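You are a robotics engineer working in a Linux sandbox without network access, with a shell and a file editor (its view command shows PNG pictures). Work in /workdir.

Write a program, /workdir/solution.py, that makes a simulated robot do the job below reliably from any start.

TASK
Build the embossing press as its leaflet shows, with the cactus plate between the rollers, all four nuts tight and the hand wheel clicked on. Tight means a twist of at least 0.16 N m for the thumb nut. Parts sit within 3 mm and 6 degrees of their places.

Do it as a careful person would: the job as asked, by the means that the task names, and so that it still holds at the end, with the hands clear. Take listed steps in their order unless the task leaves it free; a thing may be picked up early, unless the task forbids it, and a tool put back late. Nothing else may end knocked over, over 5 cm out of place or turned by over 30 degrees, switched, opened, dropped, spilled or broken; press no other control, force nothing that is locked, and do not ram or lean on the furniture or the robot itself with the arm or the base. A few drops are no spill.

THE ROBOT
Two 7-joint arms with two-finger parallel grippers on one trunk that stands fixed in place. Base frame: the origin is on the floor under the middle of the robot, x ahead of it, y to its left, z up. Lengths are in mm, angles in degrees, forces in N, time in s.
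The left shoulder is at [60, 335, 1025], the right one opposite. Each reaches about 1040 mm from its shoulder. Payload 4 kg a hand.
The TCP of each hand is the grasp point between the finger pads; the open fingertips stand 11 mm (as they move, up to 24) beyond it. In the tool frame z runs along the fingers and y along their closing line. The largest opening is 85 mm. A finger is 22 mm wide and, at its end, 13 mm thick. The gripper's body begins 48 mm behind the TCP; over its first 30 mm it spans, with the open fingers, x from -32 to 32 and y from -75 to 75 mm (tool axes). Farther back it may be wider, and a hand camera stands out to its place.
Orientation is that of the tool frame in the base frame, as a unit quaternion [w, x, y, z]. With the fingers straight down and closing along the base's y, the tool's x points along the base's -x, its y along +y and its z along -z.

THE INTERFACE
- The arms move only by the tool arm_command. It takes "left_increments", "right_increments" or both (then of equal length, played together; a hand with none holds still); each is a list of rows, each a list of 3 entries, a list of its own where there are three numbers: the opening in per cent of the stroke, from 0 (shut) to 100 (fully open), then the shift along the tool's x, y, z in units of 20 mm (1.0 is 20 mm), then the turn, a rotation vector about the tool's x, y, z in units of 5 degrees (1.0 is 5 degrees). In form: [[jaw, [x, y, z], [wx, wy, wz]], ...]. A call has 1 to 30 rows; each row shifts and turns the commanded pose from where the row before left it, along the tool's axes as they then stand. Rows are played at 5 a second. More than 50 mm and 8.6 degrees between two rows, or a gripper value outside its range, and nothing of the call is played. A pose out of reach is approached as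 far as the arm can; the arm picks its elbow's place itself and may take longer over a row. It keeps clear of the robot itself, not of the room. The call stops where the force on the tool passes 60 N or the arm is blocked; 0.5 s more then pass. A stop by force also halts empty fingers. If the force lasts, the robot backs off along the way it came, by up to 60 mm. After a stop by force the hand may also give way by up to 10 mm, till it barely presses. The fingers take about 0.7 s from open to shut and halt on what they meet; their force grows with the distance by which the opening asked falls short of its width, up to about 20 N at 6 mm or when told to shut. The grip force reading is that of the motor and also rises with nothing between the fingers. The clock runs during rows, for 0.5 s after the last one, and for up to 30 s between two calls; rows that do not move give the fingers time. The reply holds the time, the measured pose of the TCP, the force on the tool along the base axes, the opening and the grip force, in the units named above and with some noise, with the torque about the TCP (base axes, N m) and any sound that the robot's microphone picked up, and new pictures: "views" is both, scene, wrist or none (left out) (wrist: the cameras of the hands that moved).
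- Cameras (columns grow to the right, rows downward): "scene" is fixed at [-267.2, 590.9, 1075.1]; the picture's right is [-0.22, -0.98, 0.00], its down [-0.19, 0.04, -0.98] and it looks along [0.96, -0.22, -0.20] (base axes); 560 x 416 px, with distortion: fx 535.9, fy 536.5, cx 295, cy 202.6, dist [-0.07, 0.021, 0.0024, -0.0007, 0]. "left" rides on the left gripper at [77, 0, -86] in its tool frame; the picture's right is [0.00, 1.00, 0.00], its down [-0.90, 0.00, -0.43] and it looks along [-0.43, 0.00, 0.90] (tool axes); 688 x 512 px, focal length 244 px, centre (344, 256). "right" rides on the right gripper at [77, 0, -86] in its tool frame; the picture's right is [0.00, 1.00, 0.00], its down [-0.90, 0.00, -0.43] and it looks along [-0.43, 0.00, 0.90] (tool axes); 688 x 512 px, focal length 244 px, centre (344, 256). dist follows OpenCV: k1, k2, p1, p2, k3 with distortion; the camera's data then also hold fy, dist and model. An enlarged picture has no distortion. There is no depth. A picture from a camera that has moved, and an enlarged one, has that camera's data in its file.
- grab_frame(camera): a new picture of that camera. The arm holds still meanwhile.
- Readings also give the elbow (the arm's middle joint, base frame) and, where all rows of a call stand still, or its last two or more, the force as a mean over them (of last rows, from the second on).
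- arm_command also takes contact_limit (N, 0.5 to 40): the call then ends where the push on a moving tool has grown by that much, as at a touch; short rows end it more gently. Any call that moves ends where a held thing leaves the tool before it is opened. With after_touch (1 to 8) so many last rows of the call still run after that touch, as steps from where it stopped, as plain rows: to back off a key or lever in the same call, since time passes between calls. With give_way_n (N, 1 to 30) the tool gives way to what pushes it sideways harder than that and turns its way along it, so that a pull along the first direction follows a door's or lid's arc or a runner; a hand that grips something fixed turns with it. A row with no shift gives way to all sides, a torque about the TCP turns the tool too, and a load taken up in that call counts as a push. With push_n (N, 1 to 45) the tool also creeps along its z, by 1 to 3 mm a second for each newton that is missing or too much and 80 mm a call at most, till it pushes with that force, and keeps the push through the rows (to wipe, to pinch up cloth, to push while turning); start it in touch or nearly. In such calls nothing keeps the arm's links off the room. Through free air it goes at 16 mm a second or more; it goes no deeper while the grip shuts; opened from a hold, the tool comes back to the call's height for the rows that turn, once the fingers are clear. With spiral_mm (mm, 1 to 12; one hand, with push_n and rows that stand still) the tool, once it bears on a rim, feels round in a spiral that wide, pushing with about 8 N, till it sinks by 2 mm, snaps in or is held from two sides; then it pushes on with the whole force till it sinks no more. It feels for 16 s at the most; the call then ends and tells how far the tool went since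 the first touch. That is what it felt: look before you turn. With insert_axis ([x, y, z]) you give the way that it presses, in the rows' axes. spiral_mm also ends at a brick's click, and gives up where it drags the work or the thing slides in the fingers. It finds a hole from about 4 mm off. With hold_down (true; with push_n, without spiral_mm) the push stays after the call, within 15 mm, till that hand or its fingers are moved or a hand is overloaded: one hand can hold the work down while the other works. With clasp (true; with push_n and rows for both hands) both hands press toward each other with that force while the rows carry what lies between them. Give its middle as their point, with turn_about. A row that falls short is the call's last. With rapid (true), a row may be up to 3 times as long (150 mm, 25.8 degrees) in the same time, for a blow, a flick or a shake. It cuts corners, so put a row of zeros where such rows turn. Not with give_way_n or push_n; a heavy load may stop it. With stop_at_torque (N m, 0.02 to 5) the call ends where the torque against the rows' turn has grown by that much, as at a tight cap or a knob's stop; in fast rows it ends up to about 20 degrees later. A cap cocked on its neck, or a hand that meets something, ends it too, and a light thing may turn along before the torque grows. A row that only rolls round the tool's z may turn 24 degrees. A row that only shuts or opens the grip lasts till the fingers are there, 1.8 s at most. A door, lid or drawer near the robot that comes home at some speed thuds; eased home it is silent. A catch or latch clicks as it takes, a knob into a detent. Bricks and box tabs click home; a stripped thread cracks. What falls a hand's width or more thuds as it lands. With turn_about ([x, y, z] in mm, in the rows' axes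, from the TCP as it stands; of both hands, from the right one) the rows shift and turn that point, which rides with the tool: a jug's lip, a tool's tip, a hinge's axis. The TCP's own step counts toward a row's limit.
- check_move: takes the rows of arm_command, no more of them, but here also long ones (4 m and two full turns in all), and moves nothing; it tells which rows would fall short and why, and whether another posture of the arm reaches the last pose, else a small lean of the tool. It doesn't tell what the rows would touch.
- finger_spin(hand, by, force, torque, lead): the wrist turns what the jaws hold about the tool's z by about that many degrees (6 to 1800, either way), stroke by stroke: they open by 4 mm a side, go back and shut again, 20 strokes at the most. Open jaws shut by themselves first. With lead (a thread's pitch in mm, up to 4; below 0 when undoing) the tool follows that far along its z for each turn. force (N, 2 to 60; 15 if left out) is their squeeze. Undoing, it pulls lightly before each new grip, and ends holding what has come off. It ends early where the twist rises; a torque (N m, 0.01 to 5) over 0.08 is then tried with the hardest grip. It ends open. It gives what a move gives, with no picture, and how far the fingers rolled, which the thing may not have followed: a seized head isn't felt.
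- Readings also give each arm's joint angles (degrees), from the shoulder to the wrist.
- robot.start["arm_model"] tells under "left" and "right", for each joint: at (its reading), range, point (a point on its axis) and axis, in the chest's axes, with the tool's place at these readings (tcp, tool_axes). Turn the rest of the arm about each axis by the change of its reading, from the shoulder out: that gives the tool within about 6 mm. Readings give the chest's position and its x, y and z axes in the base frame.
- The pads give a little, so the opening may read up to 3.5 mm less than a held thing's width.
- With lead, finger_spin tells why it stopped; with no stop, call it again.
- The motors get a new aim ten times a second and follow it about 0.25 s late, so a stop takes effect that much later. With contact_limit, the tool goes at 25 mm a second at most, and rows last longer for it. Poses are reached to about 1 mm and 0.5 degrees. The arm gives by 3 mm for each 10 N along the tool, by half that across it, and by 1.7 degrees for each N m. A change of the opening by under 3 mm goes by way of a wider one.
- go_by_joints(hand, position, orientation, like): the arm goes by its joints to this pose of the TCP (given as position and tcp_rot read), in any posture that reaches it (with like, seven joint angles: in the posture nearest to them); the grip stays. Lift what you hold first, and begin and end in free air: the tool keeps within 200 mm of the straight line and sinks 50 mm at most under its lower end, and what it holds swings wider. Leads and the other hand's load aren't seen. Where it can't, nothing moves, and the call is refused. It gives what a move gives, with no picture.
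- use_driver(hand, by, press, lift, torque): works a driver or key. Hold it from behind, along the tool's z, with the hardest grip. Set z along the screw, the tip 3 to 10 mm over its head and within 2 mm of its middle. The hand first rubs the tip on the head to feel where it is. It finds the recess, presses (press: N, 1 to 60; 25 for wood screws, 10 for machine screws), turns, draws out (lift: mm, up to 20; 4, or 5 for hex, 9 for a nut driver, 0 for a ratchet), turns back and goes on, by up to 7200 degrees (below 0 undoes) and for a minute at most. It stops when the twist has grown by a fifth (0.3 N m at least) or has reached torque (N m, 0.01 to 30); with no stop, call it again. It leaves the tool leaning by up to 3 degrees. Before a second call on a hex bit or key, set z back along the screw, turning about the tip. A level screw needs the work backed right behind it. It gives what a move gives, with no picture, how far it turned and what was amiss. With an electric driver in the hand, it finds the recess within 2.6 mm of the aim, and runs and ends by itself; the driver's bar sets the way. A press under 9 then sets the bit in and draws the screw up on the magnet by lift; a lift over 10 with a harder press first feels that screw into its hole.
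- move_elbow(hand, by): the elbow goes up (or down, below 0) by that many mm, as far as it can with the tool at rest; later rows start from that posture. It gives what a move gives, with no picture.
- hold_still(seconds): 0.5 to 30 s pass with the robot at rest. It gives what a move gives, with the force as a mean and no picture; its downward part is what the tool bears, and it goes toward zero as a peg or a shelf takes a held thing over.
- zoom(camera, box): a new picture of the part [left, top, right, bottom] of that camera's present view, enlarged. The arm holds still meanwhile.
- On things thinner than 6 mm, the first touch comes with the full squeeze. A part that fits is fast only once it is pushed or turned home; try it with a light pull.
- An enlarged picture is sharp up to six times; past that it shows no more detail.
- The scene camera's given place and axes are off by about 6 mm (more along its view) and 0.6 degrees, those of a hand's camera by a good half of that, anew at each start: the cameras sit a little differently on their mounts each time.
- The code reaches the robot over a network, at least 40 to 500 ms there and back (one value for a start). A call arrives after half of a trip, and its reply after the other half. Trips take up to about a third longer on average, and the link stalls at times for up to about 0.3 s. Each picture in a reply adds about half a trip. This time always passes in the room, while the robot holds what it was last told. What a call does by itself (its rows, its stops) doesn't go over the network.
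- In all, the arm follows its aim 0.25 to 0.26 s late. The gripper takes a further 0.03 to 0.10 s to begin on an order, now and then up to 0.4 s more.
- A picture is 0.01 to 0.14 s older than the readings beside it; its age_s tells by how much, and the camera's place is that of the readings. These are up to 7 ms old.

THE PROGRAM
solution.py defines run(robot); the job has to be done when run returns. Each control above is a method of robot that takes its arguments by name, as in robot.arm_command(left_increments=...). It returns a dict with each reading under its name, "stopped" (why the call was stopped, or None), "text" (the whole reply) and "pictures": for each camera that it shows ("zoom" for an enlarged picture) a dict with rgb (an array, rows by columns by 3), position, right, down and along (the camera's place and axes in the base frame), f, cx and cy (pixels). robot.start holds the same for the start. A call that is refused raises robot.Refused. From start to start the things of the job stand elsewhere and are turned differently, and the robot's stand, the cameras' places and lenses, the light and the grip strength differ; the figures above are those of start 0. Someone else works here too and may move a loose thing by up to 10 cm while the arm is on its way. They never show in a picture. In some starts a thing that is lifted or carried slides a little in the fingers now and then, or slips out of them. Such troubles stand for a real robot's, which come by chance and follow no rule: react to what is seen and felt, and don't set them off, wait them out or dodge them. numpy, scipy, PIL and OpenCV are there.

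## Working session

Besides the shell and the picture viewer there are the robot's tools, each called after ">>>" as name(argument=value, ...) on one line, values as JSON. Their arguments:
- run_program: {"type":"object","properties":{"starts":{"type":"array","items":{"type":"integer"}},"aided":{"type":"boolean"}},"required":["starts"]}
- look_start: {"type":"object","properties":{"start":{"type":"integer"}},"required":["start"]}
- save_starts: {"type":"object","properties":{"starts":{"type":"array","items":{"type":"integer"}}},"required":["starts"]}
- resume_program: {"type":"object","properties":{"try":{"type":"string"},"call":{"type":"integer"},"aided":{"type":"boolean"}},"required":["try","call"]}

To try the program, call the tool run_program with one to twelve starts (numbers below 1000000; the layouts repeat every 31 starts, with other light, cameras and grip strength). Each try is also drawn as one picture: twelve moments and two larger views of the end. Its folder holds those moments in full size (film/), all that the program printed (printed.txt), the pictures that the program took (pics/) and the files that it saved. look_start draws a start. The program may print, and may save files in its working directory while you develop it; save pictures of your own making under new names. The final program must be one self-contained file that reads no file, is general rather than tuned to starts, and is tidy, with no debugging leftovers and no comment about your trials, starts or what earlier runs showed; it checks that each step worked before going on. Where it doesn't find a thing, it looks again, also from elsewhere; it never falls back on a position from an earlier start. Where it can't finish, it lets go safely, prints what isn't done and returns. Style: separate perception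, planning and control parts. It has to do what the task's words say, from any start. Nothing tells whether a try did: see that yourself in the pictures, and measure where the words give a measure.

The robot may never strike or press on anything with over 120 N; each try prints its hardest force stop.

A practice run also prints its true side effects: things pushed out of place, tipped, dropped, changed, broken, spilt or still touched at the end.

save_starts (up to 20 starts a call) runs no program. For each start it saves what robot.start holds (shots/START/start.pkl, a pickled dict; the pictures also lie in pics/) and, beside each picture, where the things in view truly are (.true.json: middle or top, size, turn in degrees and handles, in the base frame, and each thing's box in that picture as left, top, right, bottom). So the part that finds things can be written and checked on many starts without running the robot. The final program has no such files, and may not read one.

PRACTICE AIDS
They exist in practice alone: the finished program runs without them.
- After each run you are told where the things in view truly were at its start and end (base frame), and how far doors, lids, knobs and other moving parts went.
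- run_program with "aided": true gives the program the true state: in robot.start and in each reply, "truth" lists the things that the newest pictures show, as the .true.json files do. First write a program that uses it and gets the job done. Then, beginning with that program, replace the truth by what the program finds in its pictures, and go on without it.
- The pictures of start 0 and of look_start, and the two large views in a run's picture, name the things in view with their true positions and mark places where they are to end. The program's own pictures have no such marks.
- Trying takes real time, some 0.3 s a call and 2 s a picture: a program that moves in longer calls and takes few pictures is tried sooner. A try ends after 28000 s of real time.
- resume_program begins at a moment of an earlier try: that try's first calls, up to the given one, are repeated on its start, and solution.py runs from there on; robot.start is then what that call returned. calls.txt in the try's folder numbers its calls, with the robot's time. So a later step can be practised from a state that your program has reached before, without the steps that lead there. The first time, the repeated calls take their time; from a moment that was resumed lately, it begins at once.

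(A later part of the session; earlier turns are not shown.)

View /workdir/view/s1.png

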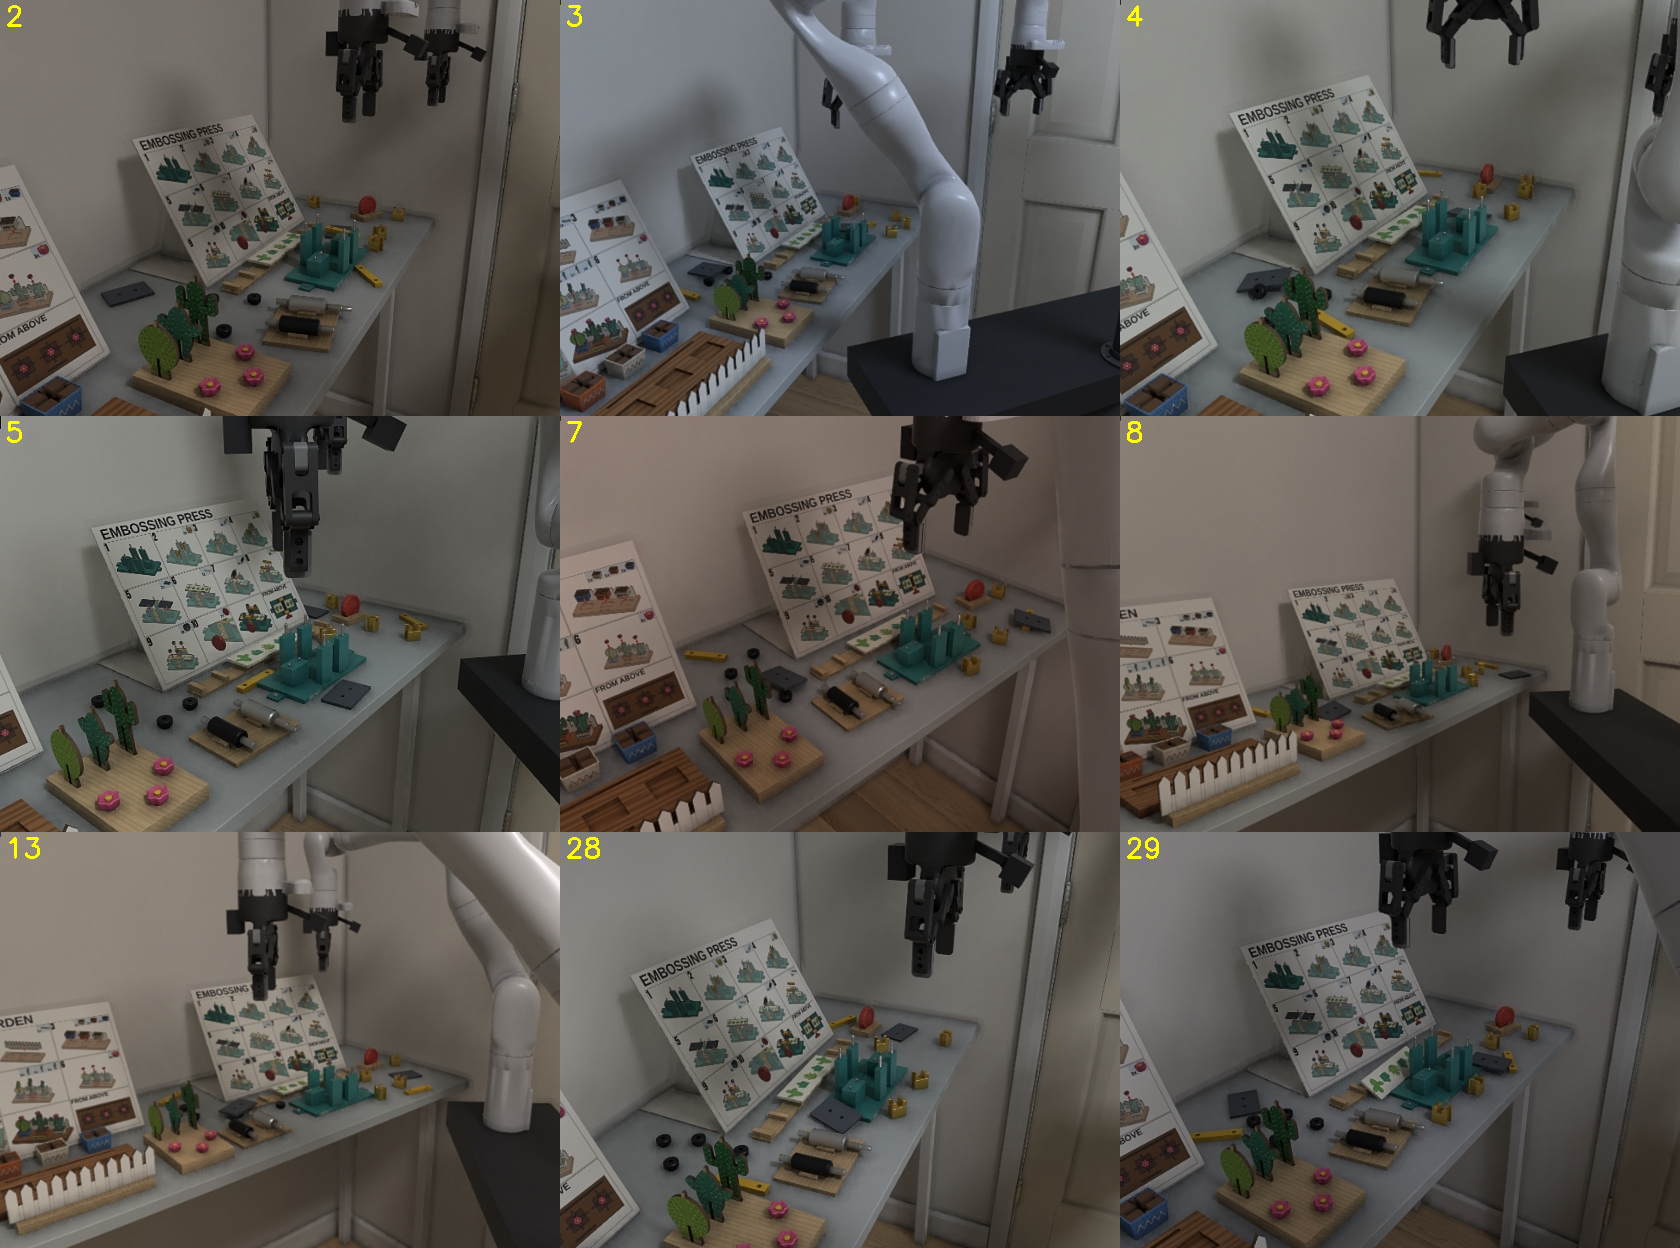

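View /workdir/view/s2.png

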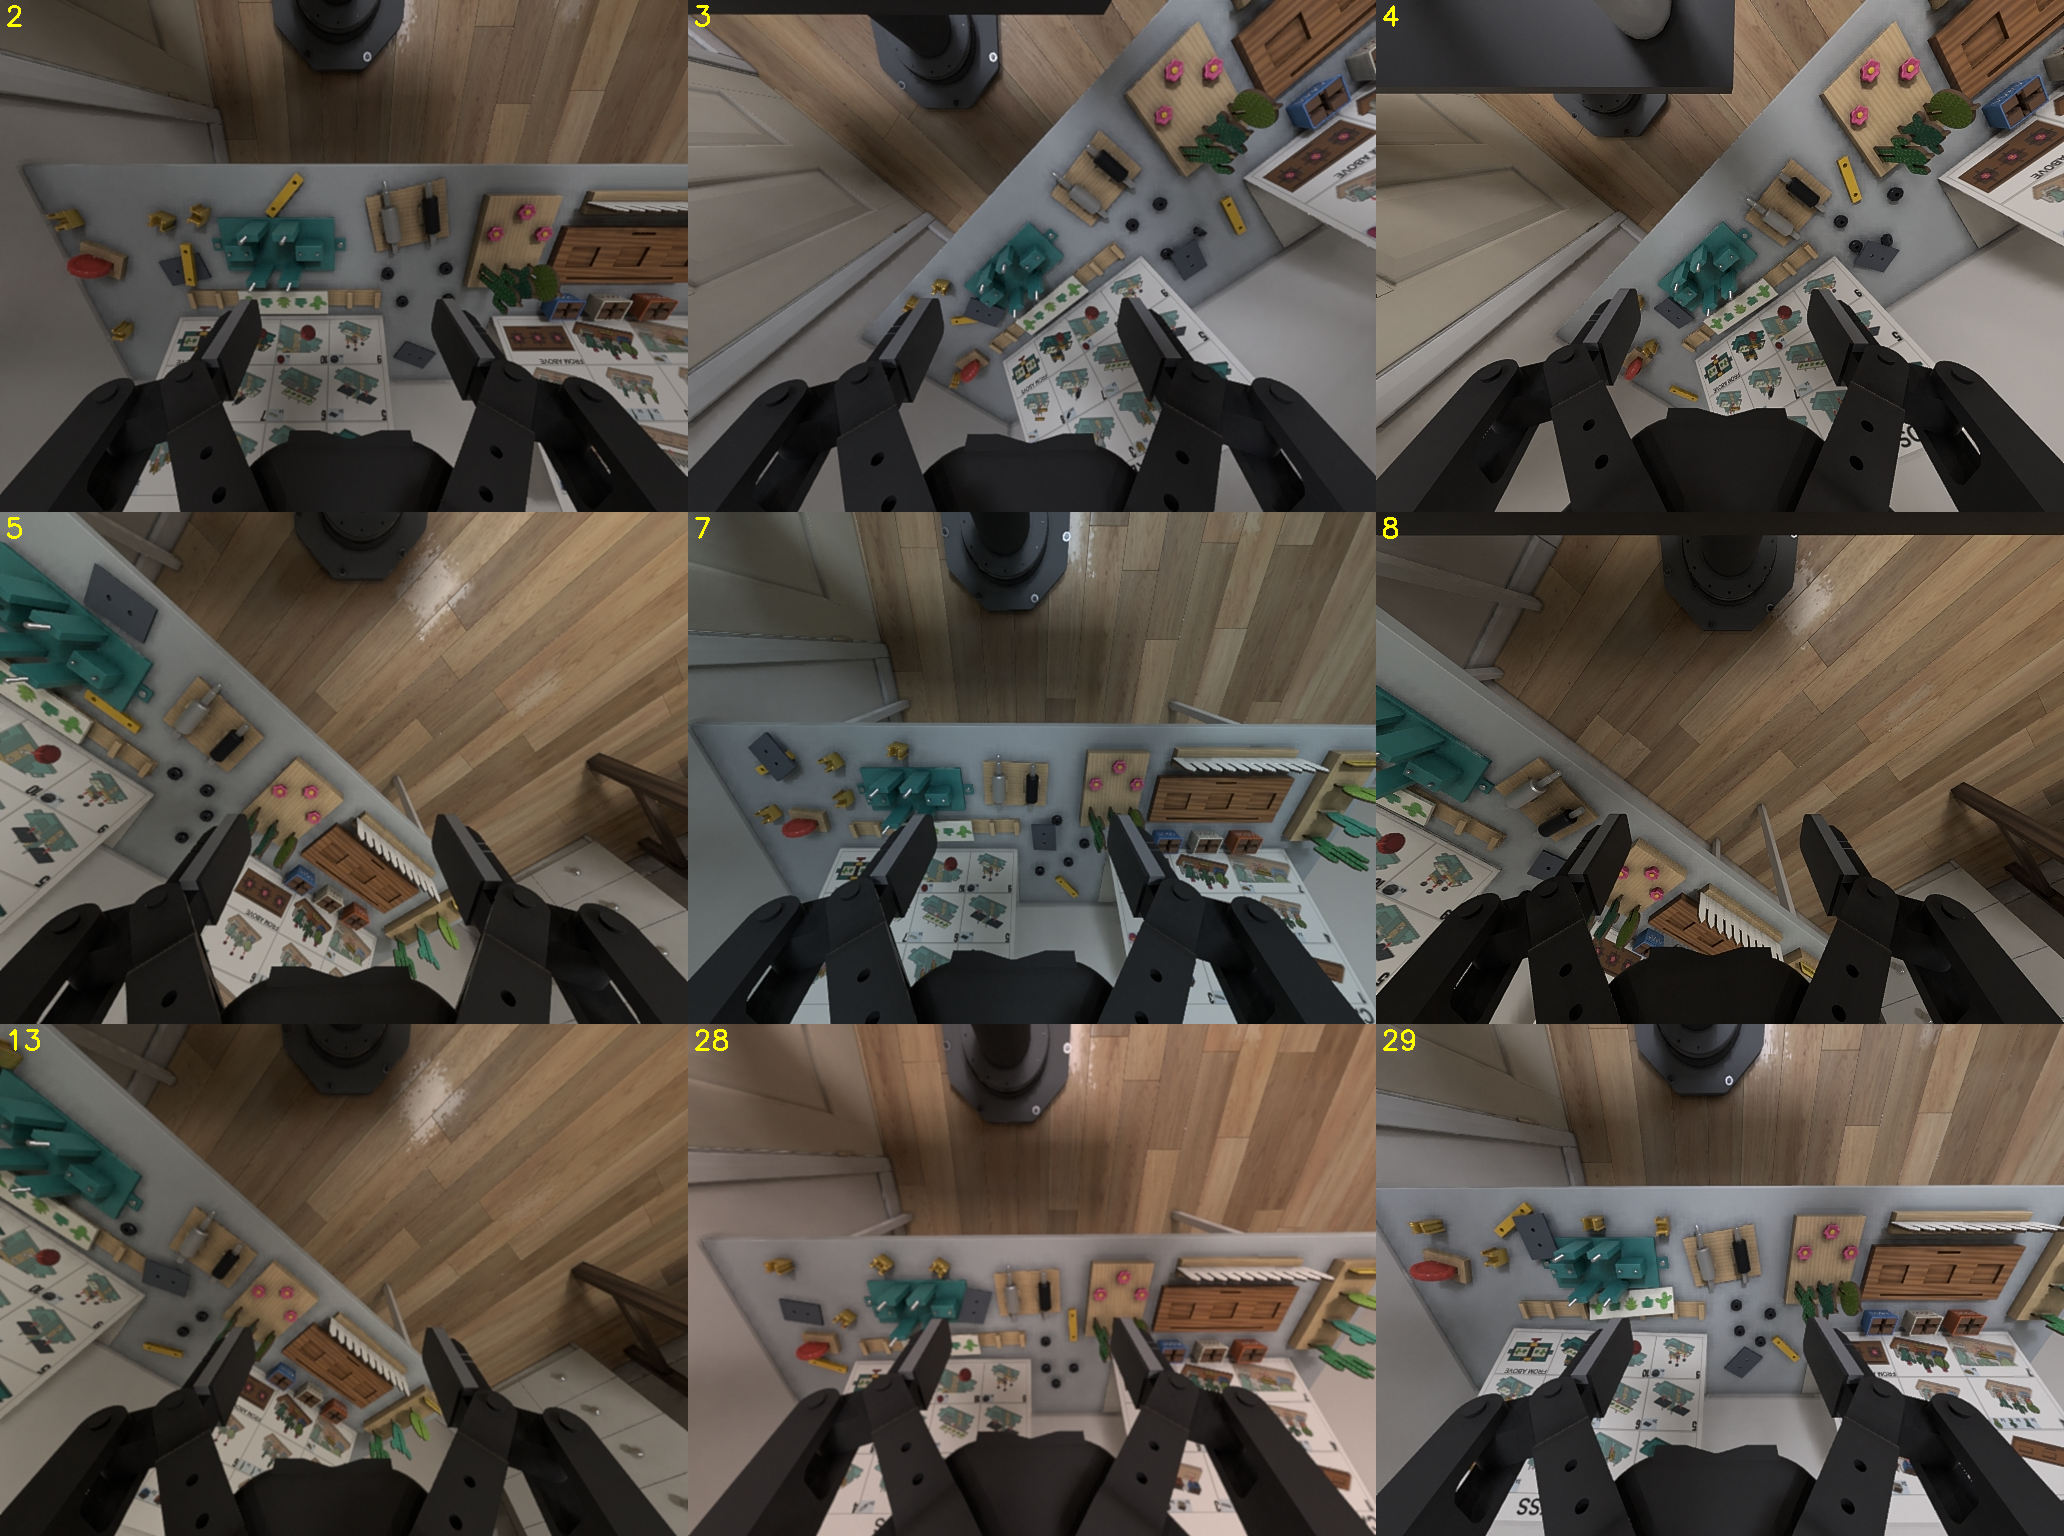

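```bash
cd /workdir; cat > dev/base.py <<'E'
import numpy as np, cv2, pickle, os, json
from scipy.spatial.transform import Rotation as Rot
def qmat(q): return Rot.from_quat([q[1],q[2],q[3],q[0]]).as_matrix()
def down(yaw,tilt=0):
    # yaw: direction of tool x (camera side); tilt about tool y
    c,s=np.cos(np.radians(yaw)),np.sin(np.radians(yaw))
    R=np.array([[c,s,0],[s,-c,0],[0,0,-1.]])
    return R@Rot.from_euler('y',tilt,degrees=True).as_matrix()
class Arm:
    def __init__(s,robot,side):
        s.r=robot; s.side=side; s.jaw=100; s.upd(robot.start); s.p=s.mp.copy(); s.R=s.mR.copy()
    def upd(s,d):
        s.d=d; s.mp=np.array(d[s.side+'_position']); s.mR=qmat(d[s.side+'_tcp_rot'])
    def move(s,p,R=None,jaw=None,step=45,**kw):
        if R is None: R=s.R
        if jaw is not None: s.jaw=jaw
        p=np.array(p,float)
        rv=Rot.from_matrix(s.R.T@R).as_rotvec()
        n=int(max(1,np.ceil(np.linalg.norm(p-s.p)/step),np.ceil(np.degrees(np.linalg.norm(rv))/8)))
        rows=[]
        for i in range(n):
            Ri=s.R@Rot.from_rotvec(rv*i/n).as_matrix()
            rows.append([s.jaw,(Ri.T@(p-s.p)/n/20).tolist(),(np.degrees(rv)/n/5).tolist()])
        for i in range(0,n,30):
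            d=s.r.arm_command(**{s.side+'_increments':rows[i:i+30]},**kw)
        s.upd(d); s.p=p; s.R=R
        print(s.side,'to',np.round(p,1),'at',s.mp,'ang',round(np.degrees(Rot.from_matrix(s.mR.T@R).magnitude()),2),d['stopped'],d['t'])
        return d
E
cat dev/base.py > solution.py; cat >> solution.py <<'E'
def run(robot):
    print(os.getcwd(), os.listdir('.'))
    try: print(os.listdir('/workdir'))
    except Exception as e: print(e)
    print(robot.start.keys()); print(robot.start.get('arm_model')); print(robot.start.get('truth'))
    print([a for a in dir(robot) if not a.startswith('_')])
    L=Arm(robot,'left')
    d=L.move([720,-100,1010],down(0,0)@Rot.from_euler('z',0,degrees=True).as_matrix()) if False else None
    d=L.move([690,-100,960],down(180,-25),views='both')
    print(d['text'])
    for b in ([150,150,540,440],):
        z=robot.zoom(camera='left',box=b); print(z['text'], {k:(v if k!='rgb' else v.shape) for k,v in z['pictures']['zoom'].items()})
E
```

```text
(no output)
```

>>> run_program(starts=[2], aided=true)

```text
start 2: the program ran to its end; ended at 3 s after 2 calls; force stops 0; side effects: none; picture: runs/004_start2/film.png
truly, at the start (base frame, mm): brass bearing block middle [584.0, -446.0, 756.0], turned -171.0 degrees; brass bearing block middle [587.0, -288.0, 756.0], turned -115.0 degrees; brass bearing block middle [576.0, -223.0, 756.0], turned -27.0 degrees; brass bearing block middle [824.0, -444.0, 756.0], turned 160.0 degrees; steel roller middle [583.0, 94.0, 761.0], turned -76.0 degrees; black roller middle [576.0, 160.0, 761.0], turned -76.0 degrees; cactus embossing plate middle [750.0, -100.0, 759.0], turned -90.0 degrees; feed table middle [909.0, 178.0, 743.0], turned -116.0 degrees; yellow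 cap bar middle [672.0, -269.0, 751.0], turned 172.0 degrees; feed table middle [686.0, -284.0, 743.0], turned -77.0 degrees; yellow cap bar middle [547.0, -82.0, 745.0], turned 137.0 degrees; thumb nut middle [682.0, 207.0, 747.0], turned 5.0 degrees; thumb nut middle [756.0, 133.0, 747.0], turned -21.0 degrees; thumb nut middle [751.0, 224.0, 747.0], turned -4.0 degrees; thumb nut middle [692.0, 99.0, 747.0], turned 12.0 degrees; red hand wheel middle [667.0, -429.0, 771.0], turned -117.0 degrees
truly, at the end (base frame, mm): brass bearing block middle [584.0, -446.0, 756.0], turned -171.0 degrees; brass bearing block middle [587.0, -288.0, 756.0], turned -115.0 degrees; brass bearing block middle [576.0, -223.0, 756.0], turned -27.0 degrees; brass bearing block middle [824.0, -444.0, 756.0], turned 160.0 degrees; steel roller middle [583.0, 94.0, 761.0], turned -76.0 degrees; black roller middle [576.0, 160.0, 761.0], turned -76.0 degrees; cactus embossing plate middle [750.0, -100.0, 759.0], turned -90.0 degrees; feed table middle [909.0, 178.0, 743.0], turned -116.0 degrees; yellow cap bar middle [672.0, -269.0, 751.0], turned 172.0 degrees; feed table middle [686.0, -284.0, 743.0], turned -77.0 degrees; yellow cap bar middle [547.0, -82.0, 745.0], turned 137.0 degrees; thumb nut middle [682.0, 207.0, 747.0], turned 5.0 degrees; thumb nut middle [756.0, 133.0, 747.0], turned -21.0 degrees; thumb nut middle [751.0, 224.0, 747.0], turned -4.0 degrees; thumb nut middle [692.0, 99.0, 747.0], turned 12.0 degrees; red hand wheel middle [667.0, -429.0, 771.0], turned -117.0 degrees
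: [170.0, 52.0, 6.0], 'yaw': -90.0, 'tilt': 0, 'foot_top_z': [756.0, 762.0]}, {'name': 'feed table', 'centre': [909.0, 178.0, 743.0], 'size': [80.0, 54.0, 6.0], 'yaw': -116.0, 'tilt': 0, 'foot_top_z': [740.0, 746.0]}, {'name': 'yellow cap bar', 'centre': [672.0, -269.0, 751.0], 'size': [84.0, 16.0, 10.0], 'yaw': 172.0, 'tilt': 0, 'foot_top_z': [746.0, 756.0]}, {'name': 'feed table', 'centre': [686.0, -284.0, 743.0], 'size': [80.0, 54.0, 6.0], 'yaw': -77.0, 'tilt': 0, 'foot_top_z': [740.0, 746.0]}, {'name': 'yellow cap bar', 'centre': [547.0, -82.0, 745.0], 'size': [84.0, 16.0, 10.0], 'yaw': 137.0, 'tilt': 0, 'foot_top_z': [740.0, 750.0]}, {'name': 'thumb nut', 'centre': [682.0, 207.0, 747.0], 'size': [24.0, 24.0, 14.0], 'yaw': 5.0, 'tilt': 0, 'foot_top_z': [740.0, 754.0]}, {'name': 'thumb nut', 'centre': [756.0, 133.0, 747.0], 'size': [24.0, 24.0, 14.0], 'yaw': -21.0, 'tilt': 0, 'foot_top_z': [740.0, 754.0]}, {'name': 'thumb nut', 'centre': [751.0, 224.0, 747.0], 'size': [24.0, 24.0, 14.0], 'yaw': -4.0, 'tilt': 0, 'foot_top_z': [740.0, 754.0]}, {'name': 'thumb nut', 'centre': [692.0, 99.0, 747.0], 'size': [24.0, 24.0, 14.0], 'yaw': 12.0, 'tilt': 0, 'foot_top_z': [740.0, 754.0]}, {'name': 'red hand wheel', 'centre': [667.0, -429.0, 771.0], 'size': [55.0, 55.0, 22.0], 'yaw': -117.0, 'tilt': 90, 'foot_top_z': [742.0, 801.0]}]
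['Refused', 'start']
left to [ 690. -100.  960.] at [688.7 -99.3 961.1] ang 0.45 None 1.7
t: 1.7
left_position: [688.7, -99.3, 961.1]
left_tcp_rot: [0.215, -0.002, 0.977, 0.003]
left_force: [1.1, -0.9, 1.0]
left_torque: [0.01, 0.04, -0.01]
left_finger_gap: 85.2
left_gripper_force: 0.0
left_joint angles: [37.9, 56.0, -10.0, 38.0, 26.6, 69.4, 131.9]
left_elbow: [337.9, 120.1, 1260.8]
right_position: [499.3, -379.5, 1057.6]
right_tcp_rot: [0.001, 0.0, 1.0, -0.001]
right_force: [0.2, -0.5, 0.1]
right_torque: [-0.01, 0.01, -0.02]
right_finger_gap: 85.2
right_gripper_force: 0.0
right_joint angles: [30.5, 23.9, 56.5, 83.4, -19.9, 83.1, -153.9]
right_elbow: [213.0, -245.1, 1405.6]
left joints allow a turn about the tool's z of: [50.0, -330.0]
chest position: [0.0, 0.7, 1024.3]
chest axes: [[1.0, 0.0, 0.0], [0.0, 1.0, 0.0], [0.0, 0.0, 1.0]]
1.76 times; it has an f, cx and cy of its own {'position': array([ 581.9, -100.3, 1005.4]), 'right': array([-0.0025,  1.    ,  0.0027]), 'down': array([ 6.373e-01, -6.000e-04,  7.706e-01]), 'along': array([ 0.7706,  0.0036, -0.6373]), 'f': 431.0, 'cx': 342.2, 'cy': 187.2, 'age_s': 0.025, 'rgb': (512, 688, 3)}
```

```bash
cd /workdir; ls -R runs/004_start2; head -c 5000 runs/004_start2/printed.txt; cat runs/004_start2/calls.txt
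```

```text
runs/004_start2:
calls.txt
film
film.png
pics
printed.txt
solution.py

runs/004_start2/film:
00_0s.png
01_0s.png
02_0s.png
03_2s.png
04_2s.png
05_2s.png
06_2s.png
07_2s.png
08_2s.png
09_3s.png
10_3s.png
11_3s.png

runs/004_start2/pics:
000_left.json
000_left.png
000_right.json
000_right.png
000_scene.json
000_scene.png
001_left.json
001_left.png
001_scene.json
001_scene.png
002_zoom.json
002_zoom.png
/workdir/runs/004_start2 ['.link', 'solution.py', 'printed.txt', 'pics']
['shots', 'solution.py', 'dev', 'view', 'pics', 'start0', 'runs']
dict_keys(['stopped', 'text', 't', 'left_position', 'left_tcp_rot', 'left_force', 'left_torque', 'left_finger_gap', 'left_gripper_force', 'left_joint angles', 'left_elbow', 'right_position', 'right_tcp_rot', 'right_force', 'right_torque', 'right_finger_gap', 'right_gripper_force', 'right_joint angles', 'right_elbow', 'chest position', 'chest axes', 'truth', 'pictures', 'arm_model'])
{'left': {'at': [25.6, 39.79, -18.46, 46.92, 11.73, 94.66, 140.98], 'range': [[-175.0, 175.0], [-126.0, 126.0], [-175.0, 175.0], [2.0, 145.0], [-175.0, 175.0], [-117.0, 117.0], [-175.0, 175.0]], 'point': [[60.0, 330.0, -128.4], [62.3, 334.8, 0.0], [186.5, 282.4, 161.7], [303.9, 219.5, 324.6], [461.3, 83.9, 342.9], [543.2, 17.3, 351.5], [543.1, 17.2, 184.1]], 'axis': [[0.0, 0.0, -1.0], [0.4321, 0.9018, 0.0], [0.5771, -0.2765, 0.7684], [0.6292, 0.7503, -0.2026], [0.7744, -0.6274, 0.0815], [0.6295, 0.777, 0.0], [0.0002, -0.0002, -1.0]], 'slides': [False, False, False, False, False, False, False], 'tcp': [543.2, 17.1, 42.0], 'tool_axes': [[-1.0, 0.0, -0.0002], [0.0, 1.0, -0.0002], [0.0002, -0.0002, -1.0]]}, 'right': {'at': [30.42, 23.93, 56.48, 83.4, -19.92, 83.17, -153.89], 'range': [[-175.0, 175.0], [-126.0, 126.0], [-175.0, 175.0], [2.0, 145.0], [-175.0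, 175.0], [-117.0, 117.0], [-175.0, 175.0]], 'point': [[60.0, -330.0, -128.4], [62.7, -334.6, 0.0], [139.5, -296.9, 192.3], [215.5, -248.2, 382.5], [403.8, -333.7, 355.8], [498.4, -379.8, 343.4], [498.7, -379.7, 175.9]], 'axis': [[0.0, 0.0, 1.0], [-0.5064, 0.8623, 0.0], [-0.3497, -0.2054, -0.9141], [0.3774, 0.8621, -0.3381], [-0.892, 0.4365, 0.1175], [0.4396, 0.8982, 0.0002], [-0.0015, 0.0005, 1.0]], 'slides': [False, False, False, False, False, False, False], 'tcp': [498.9, -379.8, 33.9], 'tool_axes': [[-1.0, -0.0005, -0.0015], [-0.0005, 1.0, -0.0005], [0.0015, -0.0005, -1.0]]}}
[{'name': 'brass bearing block', 'centre': [584.0, -446.0, 756.0], 'size': [28.0, 19.0, 32.0], 'yaw': -171.0, 'tilt': 0, 'foot_top_z': [740.0, 772.0]}, {'name': 'brass bearing block', 'centre': [587.0, -288.0, 756.0], 'size': [28.0, 19.0, 32.0], 'yaw': -115.0, 'tilt': 0, 'foot_top_z': [740.0, 772.0]}, {'name': 'brass bearing block', 'centre': [576.0, -223.0, 756.0], 'size': [28.0, 19.0, 32.0], 'yaw': -27.0, 'tilt': 0, 'foot_top_z': [740.0, 772.0]}, {'name': 'brass bearing block', 'centre': [824.0, -444.0, 756.0], 'size': [28.0, 19.0, 32.0], 'yaw': 160.0, 'tilt': 0, 'foot_top_z': [740.0, 772.0]}, {'name': 'steel roller', 'centre': [583.0, 94.0, 761.0], 'size': [26.0, 26.0, 125.0], 'yaw': -76.0, 'tilt': 90, 'foot_top_z': [747.0, 775.0]}, {'name': 'black roller', 'centre': [576.0, 160.0, 761.0], 'size': [26.0, 26.0, 106.0], 'yaw': -76.0, 'tilt': 90, 'foot_top_z': [747.0, 775.0]}, {'name': 'cactus embossing plate', 'centre': [750.0, -100.0, 759.0], 'size': [170.0, 52.0, 6.0], 'yaw': -90.0, 'tilt': 0, 'foot_top_z': [756.0, 762.0]}, {'name': 'feed table', 'centre': [909.0, 178.0, 743.0], 'size': [80.0, 54.0, 6.0], 'yaw': -116.0, 'tilt': 0, 'foot_top_z': [740.0, 746.0]}, {'name': 'yellow cap bar', 'centre':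 [672.0, -269.0, 751.0], 'size': [84.0, 16.0, 10.0], 'yaw': 172.0, 'tilt': 0, 'foot_top_z': [746.0, 756.0]}, {'name': 'feed table', 'centre': [686.0, -284.0, 743.0], 'size': [80.0, 54.0, 6.0], 'yaw': -77.0, 'tilt': 0, 'foot_top_z': [740.0, 746.0]}, {'name': 'yellow cap bar', 'centre': [547.0, -82.0, 745.0], 'size': [84.0, 16.0, 10.0], 'yaw': 137.0, 'tilt': 0, 'foot_top_z': [740.0, 750.0]}, {'name': 'thumb nut', 'centre': [682.0, 207.0, 747.0], 'size': [24.0, 24.0, 14.0], 'yaw': 5.0, 'tilt': 0, 'foot_top_z': [740.0, 754.0]}, {'name': 'thumb nut', 'centre': [756.0, 133.0, 747.0], 'size': [24.0, 24.0, 14.0], 'yaw': -21.0, 'tilt': 0, 'foot_top_z': [740.0, 754.0]}, {'name': 'thumb nut', 'centre': [751.0, 224.0, 747.0], 'size': [24.0, 24.0, 14.0], 'yaw': -4.0, 'tilt': 0, 'foot_top_z': [740.0, 754.0]}, {'name': 'thumb nut', 'centre': [692.0, 99.0, 747.0], 'size': [24.0, 24.0, 14.0], 'yaw': 12.0, 'tilt': 0, 'foot_top_z': [740.0, 754.0]}, {'name': 'red hand wheel', 'centre': [667.0, -429.0, 771.0], 'size': [55.0, 55.0, 22.0], 'yaw': -117.0, 'tilt': 90, 'foot_top_z': [742.0, 801.0]}]
['Refused', 'start']
left to [ 690. -100.  960.] at [688.7 -99.3 961.1] ang 0.45 None 1.7
t: 1.7
left_position: [688.7, -99.3, 961.1]
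left_tcp_rot: [0.215, -0.002, 0.977, 0.003]
left_force: [1.1, -0.9, 1.0]
left_torque: [0.01, 0.04, -0.01]
left_finger_gap: 85.2
left_gripper_force: 0.0
left_joint angles: [37.9, 56.0, -10.0, 38.0, 26.6, 69.4, 131.9]
left_elbow: [337.9, 120.1, 1260.8]
right_position: [499.3, -379.5, 1057.6]
right_tcp_rot: [0.001, 0.0, 1.0, -0.001]
right_force: [0.2, -0.5, 0.1]
right_torque: [-0.01, 0.01, -0.02]
right_finger_gap: 85.2
right_gripper_force: 0.0
right_joint angles: [30.5, 23.9, 56.5, 83.4, -19.9, 83.1, -153.9]
right_elbow: [213.0, -245.1, 1405.6]
left joints allow a turn about t1 1.7 s arm_command
2 2.3 s zoom
```

View /workdir/runs/004_start2/film.png

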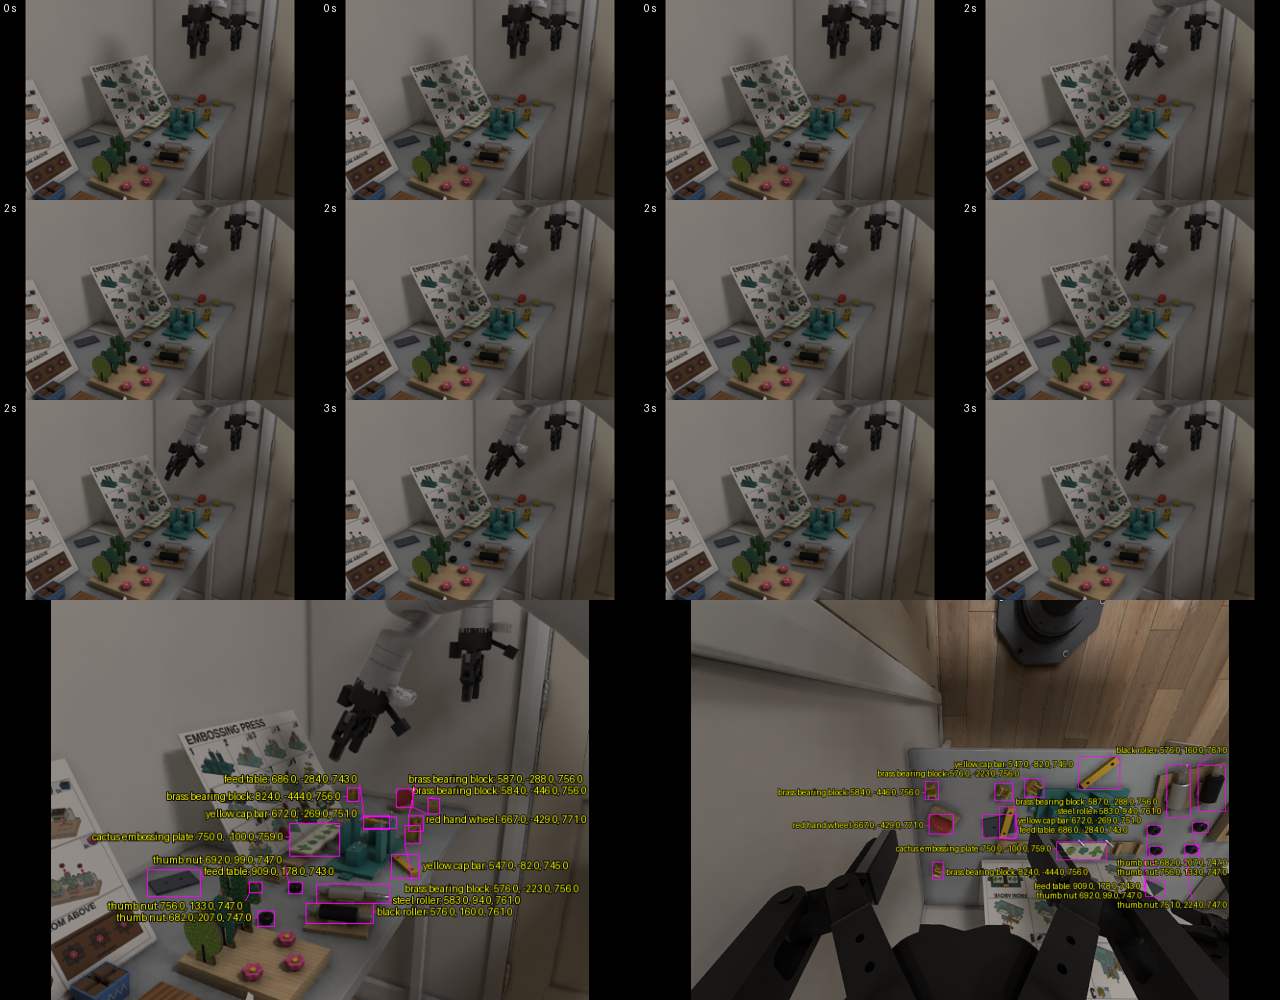

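```bash
cd /workdir; cat dev/base.py > solution.py; cat >> solution.py <<'E'
def zoom_at(robot,A,P,half):
    d=A.d; 
    pos=A.mp+A.mR@np.array([77,0,-86.]); Rc=A.mR@np.array([[0,1,0],[-.9025,0,-.4307],[-.4307,0,.9025]]).T
    c=Rc.T@(np.array(P,float)-pos); u,v=344+244.3*c[0]/c[2],256+244.3*c[1]/c[2]; h=244.3*half/c[2]
    b=[max(0,u-h*1.34),max(0,v-h),min(688,u+h*1.34),min(512,v+h)]
    return robot.zoom(camera=A.side,box=[int(x) for x in b])
def run(robot):
    L=Arm(robot,'left')
    L.move([690,-100,990],down(180,-25))
    L.move([740,-100,1010],down(180,-52),views='wrist')
    for z,x in ((935,895),(865,855),(790,812)):
        for y in (50,-50,-150,-250):
            zoom_at(robot,L,[x,y,z],50)
    L.move([690,-100,1000],down(180,0))
    L.move([660,-100,930],down(180,0),views='wrist')
    zoom_at(robot,L,[640,-100,790],90)
    L.move([600,-100,930],down(180,10),views='wrist')
    zoom_at(robot,L,[640,-100,790],90)
    L.move([560,-100,860],down(180,-20),views='wrist')
    zoom_at(robot,L,[640,-100,790],90)
    L.move([560,-100,930],down(180,0))
    L.move([620,120,860],down(180,0),views='wrist')
    zoom_at(robot,L,[580,125,760],70)
    zoom_at(robot,L,[692,99,750],25)
    Rr=Arm(robot,'right')
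    Rr.move([620,-260,860],down(180,0),views='wrist')
    zoom_at(robot,Rr,[582,-255,760],40)
    zoom_at(robot,Rr,[680,-280,750],50)
    Rr.move([620,-400,860],down(180,0),views='wrist')
    zoom_at(robot,Rr,[667,-429,770],50)
    zoom_at(robot,Rr,[584,-446,760],30)
E
```

```text
(no output)
```

>>> run_program(starts=[2])

```text
start 2: the program ran to its end; ended at 30 s after 31 calls; force stops 0; side effects: none; picture: runs/005_start2/film.png
truly, at the start (base frame, mm): brass bearing block middle [584.0, -446.0, 756.0], turned -171.0 degrees; brass bearing block middle [587.0, -288.0, 756.0], turned -115.0 degrees; brass bearing block middle [576.0, -223.0, 756.0], turned -27.0 degrees; brass bearing block middle [824.0, -444.0, 756.0], turned 160.0 degrees; steel roller middle [583.0, 94.0, 761.0], turned -76.0 degrees; black roller middle [576.0, 160.0, 761.0], turned -76.0 degrees; cactus embossing plate middle [750.0, -100.0, 759.0], turned -90.0 degrees; feed table middle [909.0, 178.0, 743.0], turned -116.0 degrees; yellow cap bar middle [672.0, -269.0, 751.0], turned 172.0 degrees; feed table middle [686.0, -284.0, 743.0], turned -77.0 degrees; yellow cap bar middle [547.0, -82.0, 745.0], turned 137.0 degrees; thumb nut middle [682.0, 207.0, 747.0], turned 5.0 degrees; thumb nut middle [756.0, 133.0, 747.0], turned -21.0 degrees; thumb nut middle [751.0, 224.0, 747.0], turned -4.0 degrees; thumb nut middle [692.0, 99.0, 747.0], turned 12.0 degrees; red hand wheel middle [667.0, -429.0, 771.0], turned -117.0 degrees
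truly, at the end (base frame, mm): brass bearing block middle [584.0, -446.0, 756.0], turned -171.0 degrees; brass bearing block middle [587.0, -288.0, 756.0], turned -115.0 degrees; brass bearing block middle [576.0, -223.0, 756.0], turned -27.0 degrees; brass bearing block middle [824.0, -444.0, 756.0], turned 160.0 degrees; steel roller middle [583.0, 94.0, 761.0], turned -76.0 degrees; black roller middle [576.0, 160.0, 761.0], turned -76.0 degrees; cactus embossing plate middle [750.0, -100.0, 759.0], turned -90.0 degrees; feed table middle [909.0, 178.0, 743.0], turned -116.0 degrees; yellow cap bar middle [672.0, -269.0, 751.0], turned 172.0 degrees; feed table middle [686.0, -284.0, 743.0], turned -77.0 degrees; yellow cap bar middle [547.0, -82.0, 745.0], turned 137.0 degrees; thumb nut middle [682.0, 207.0, 747.0], turned 5.0 degrees; thumb nut middle [756.0, 133.0, 747.0], turned -21.0 degrees; thumb nut middle [751.0, 224.0, 747.0], turned -4.0 degrees; thumb nut middle [692.0, 99.0, 747.0], turned 12.0 degrees; red hand wheel middle [667.0, -429.0, 771.0], turned -117.0 degrees
left to [ 690. -100.  990.] at [688.4 -99.3 991.4] ang 0.21 None 1.7
left to [ 740. -100. 1010.] at [ 738.  -101.8 1009.9] ang 0.26 None 3.6
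left to [ 690. -100. 1000.] at [ 708.8 -100.2 1004.9] ang 21.9 None 11.8
left to [ 660. -100.  930.] at [711.7 -98.5 930.4] ang 22.49 None 13.2
left to [ 600. -100.  930.] at [ 652.  -100.6  906.1] ang 22.4 None 15.0
left to [ 560. -100.  860.] at [ 642.4 -101.1  825.8] ang 21.84 None 17.6
left to [ 560. -100.  930.] at [ 615.4 -100.4  889.4] ang 21.79 None 20.3
left to [620. 120. 860.] at [696.  117.8 845.8] ang 21.79 None 23.0
right to [ 620. -260.  860.] at [ 624.  -263.5  861.6] ang 0.11 None 26.0
right to [ 620. -400.  860.] at [ 619.3 -400.3  861.3] ang 0.28 None 28.6
```

```bash
cd /workdir; ls runs/005_start2/pics | grep png | tr '\n' ' '; cat > dev/sheet.py <<'E'
import cv2,numpy as np,sys,glob
def sheet(files,name,cols=3,scale=1.0,rot=False,label=True):
    ims=[]
    for f in files:
        im=cv2.imread(f)
        if rot: im=im[::-1,::-1].copy()
        h,w=int(512*scale),int(688*scale)
        k=min(h/im.shape[0],w/im.shape[1]); im=cv2.resize(im,None,fx=k,fy=k,interpolation=cv2.INTER_AREA if k<1 else cv2.INTER_CUBIC)
        c=np.zeros((h,w,3),np.uint8); c[:im.shape[0],:im.shape[1]]=im[:h,:w]
        if label: cv2.putText(c,f.split('/')[-1][:-4],(5,h-8),0,0.55,(0,255,255),1)
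        ims.append(c)
    while len(ims)%cols: ims.append(np.zeros_like(ims[0]))
    cv2.imwrite(name,np.vstack([np.hstack(ims[i:i+cols]) for i in range(0,len(ims),cols)]))
if __name__=='__main__':
    import argparse
    a=argparse.ArgumentParser(); a.add_argument('files',nargs='+'); a.add_argument('-o',default='view/a.png'); a.add_argument('-c',type=int,default=3); a.add_argument('-s',type=float,default=1); a.add_argument('-r',action='store_true')
    a=a.parse_args(); sheet(a.files,a.o,a.c,a.s,a.r)
E
python3 dev/sheet.py $(ls runs/005_start2/pics/*zoom.png | head -12) -c 4 -r -s 0.75 -o view/a.png
```

```text
000_left.png 000_right.png 000_scene.png 002_left.png 003_zoom.png 004_zoom.png 005_zoom.png 006_zoom.png 008_zoom.png 009_zoom.png 010_zoom.png 011_zoom.png 012_zoom.png 013_zoom.png 014_zoom.png 015_zoom.png 018_left.png 019_zoom.png 020_left.png 021_zoom.png 022_left.png 024_zoom.png 026_left.png 028_zoom.png 029_zoom.png 030_right.png 031_zoom.png 032_zoom.png 033_right.png 035_zoom.png 036_zoom.png 
```

View /workdir/view/a.png

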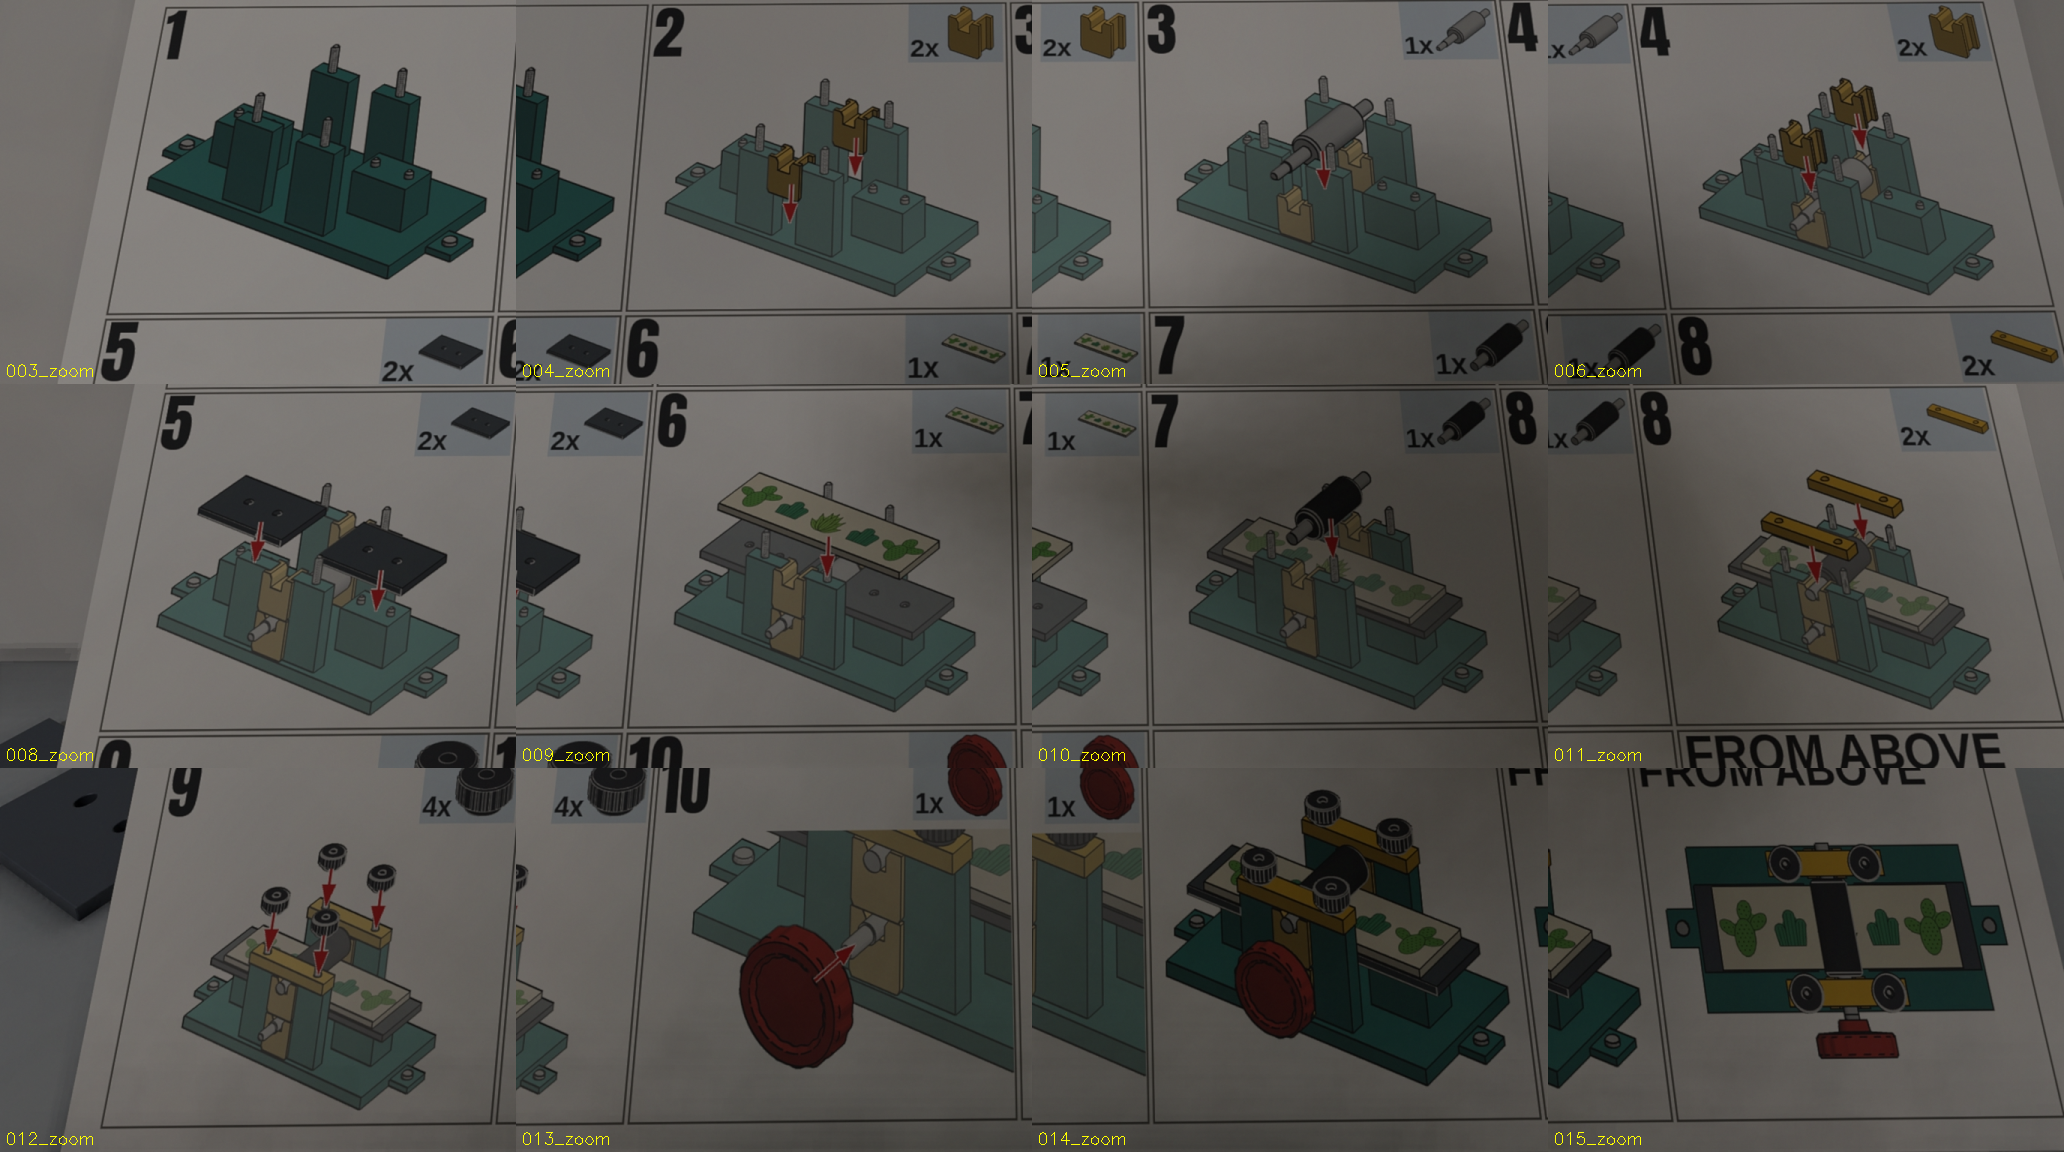

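```bash
cd /workdir; python3 dev/sheet.py $(ls runs/005_start2/pics/*zoom.png | tail -n +13) -c 3 -r -s 1 -o view/a.png; cat runs/005_start2/calls.txt | head -20
```

```text
1 1.7 s arm_command
2 3.6 s arm_command
3 4.0 s zoom
4 4.4 s zoom
5 4.8 s zoom
6 5.3 s zoom
7 5.7 s zoom
8 6.2 s zoom
9 6.6 s zoom
10 7.0 s zoom
11 7.4 s zoom
12 7.9 s zoom
13 8.4 s zoom
14 8.8 s zoom
15 11.8 s arm_command
16 13.2 s arm_command
17 13.7 s zoom
18 15.0 s arm_command
19 15.4 s zoom
20 17.6 s arm_command
```

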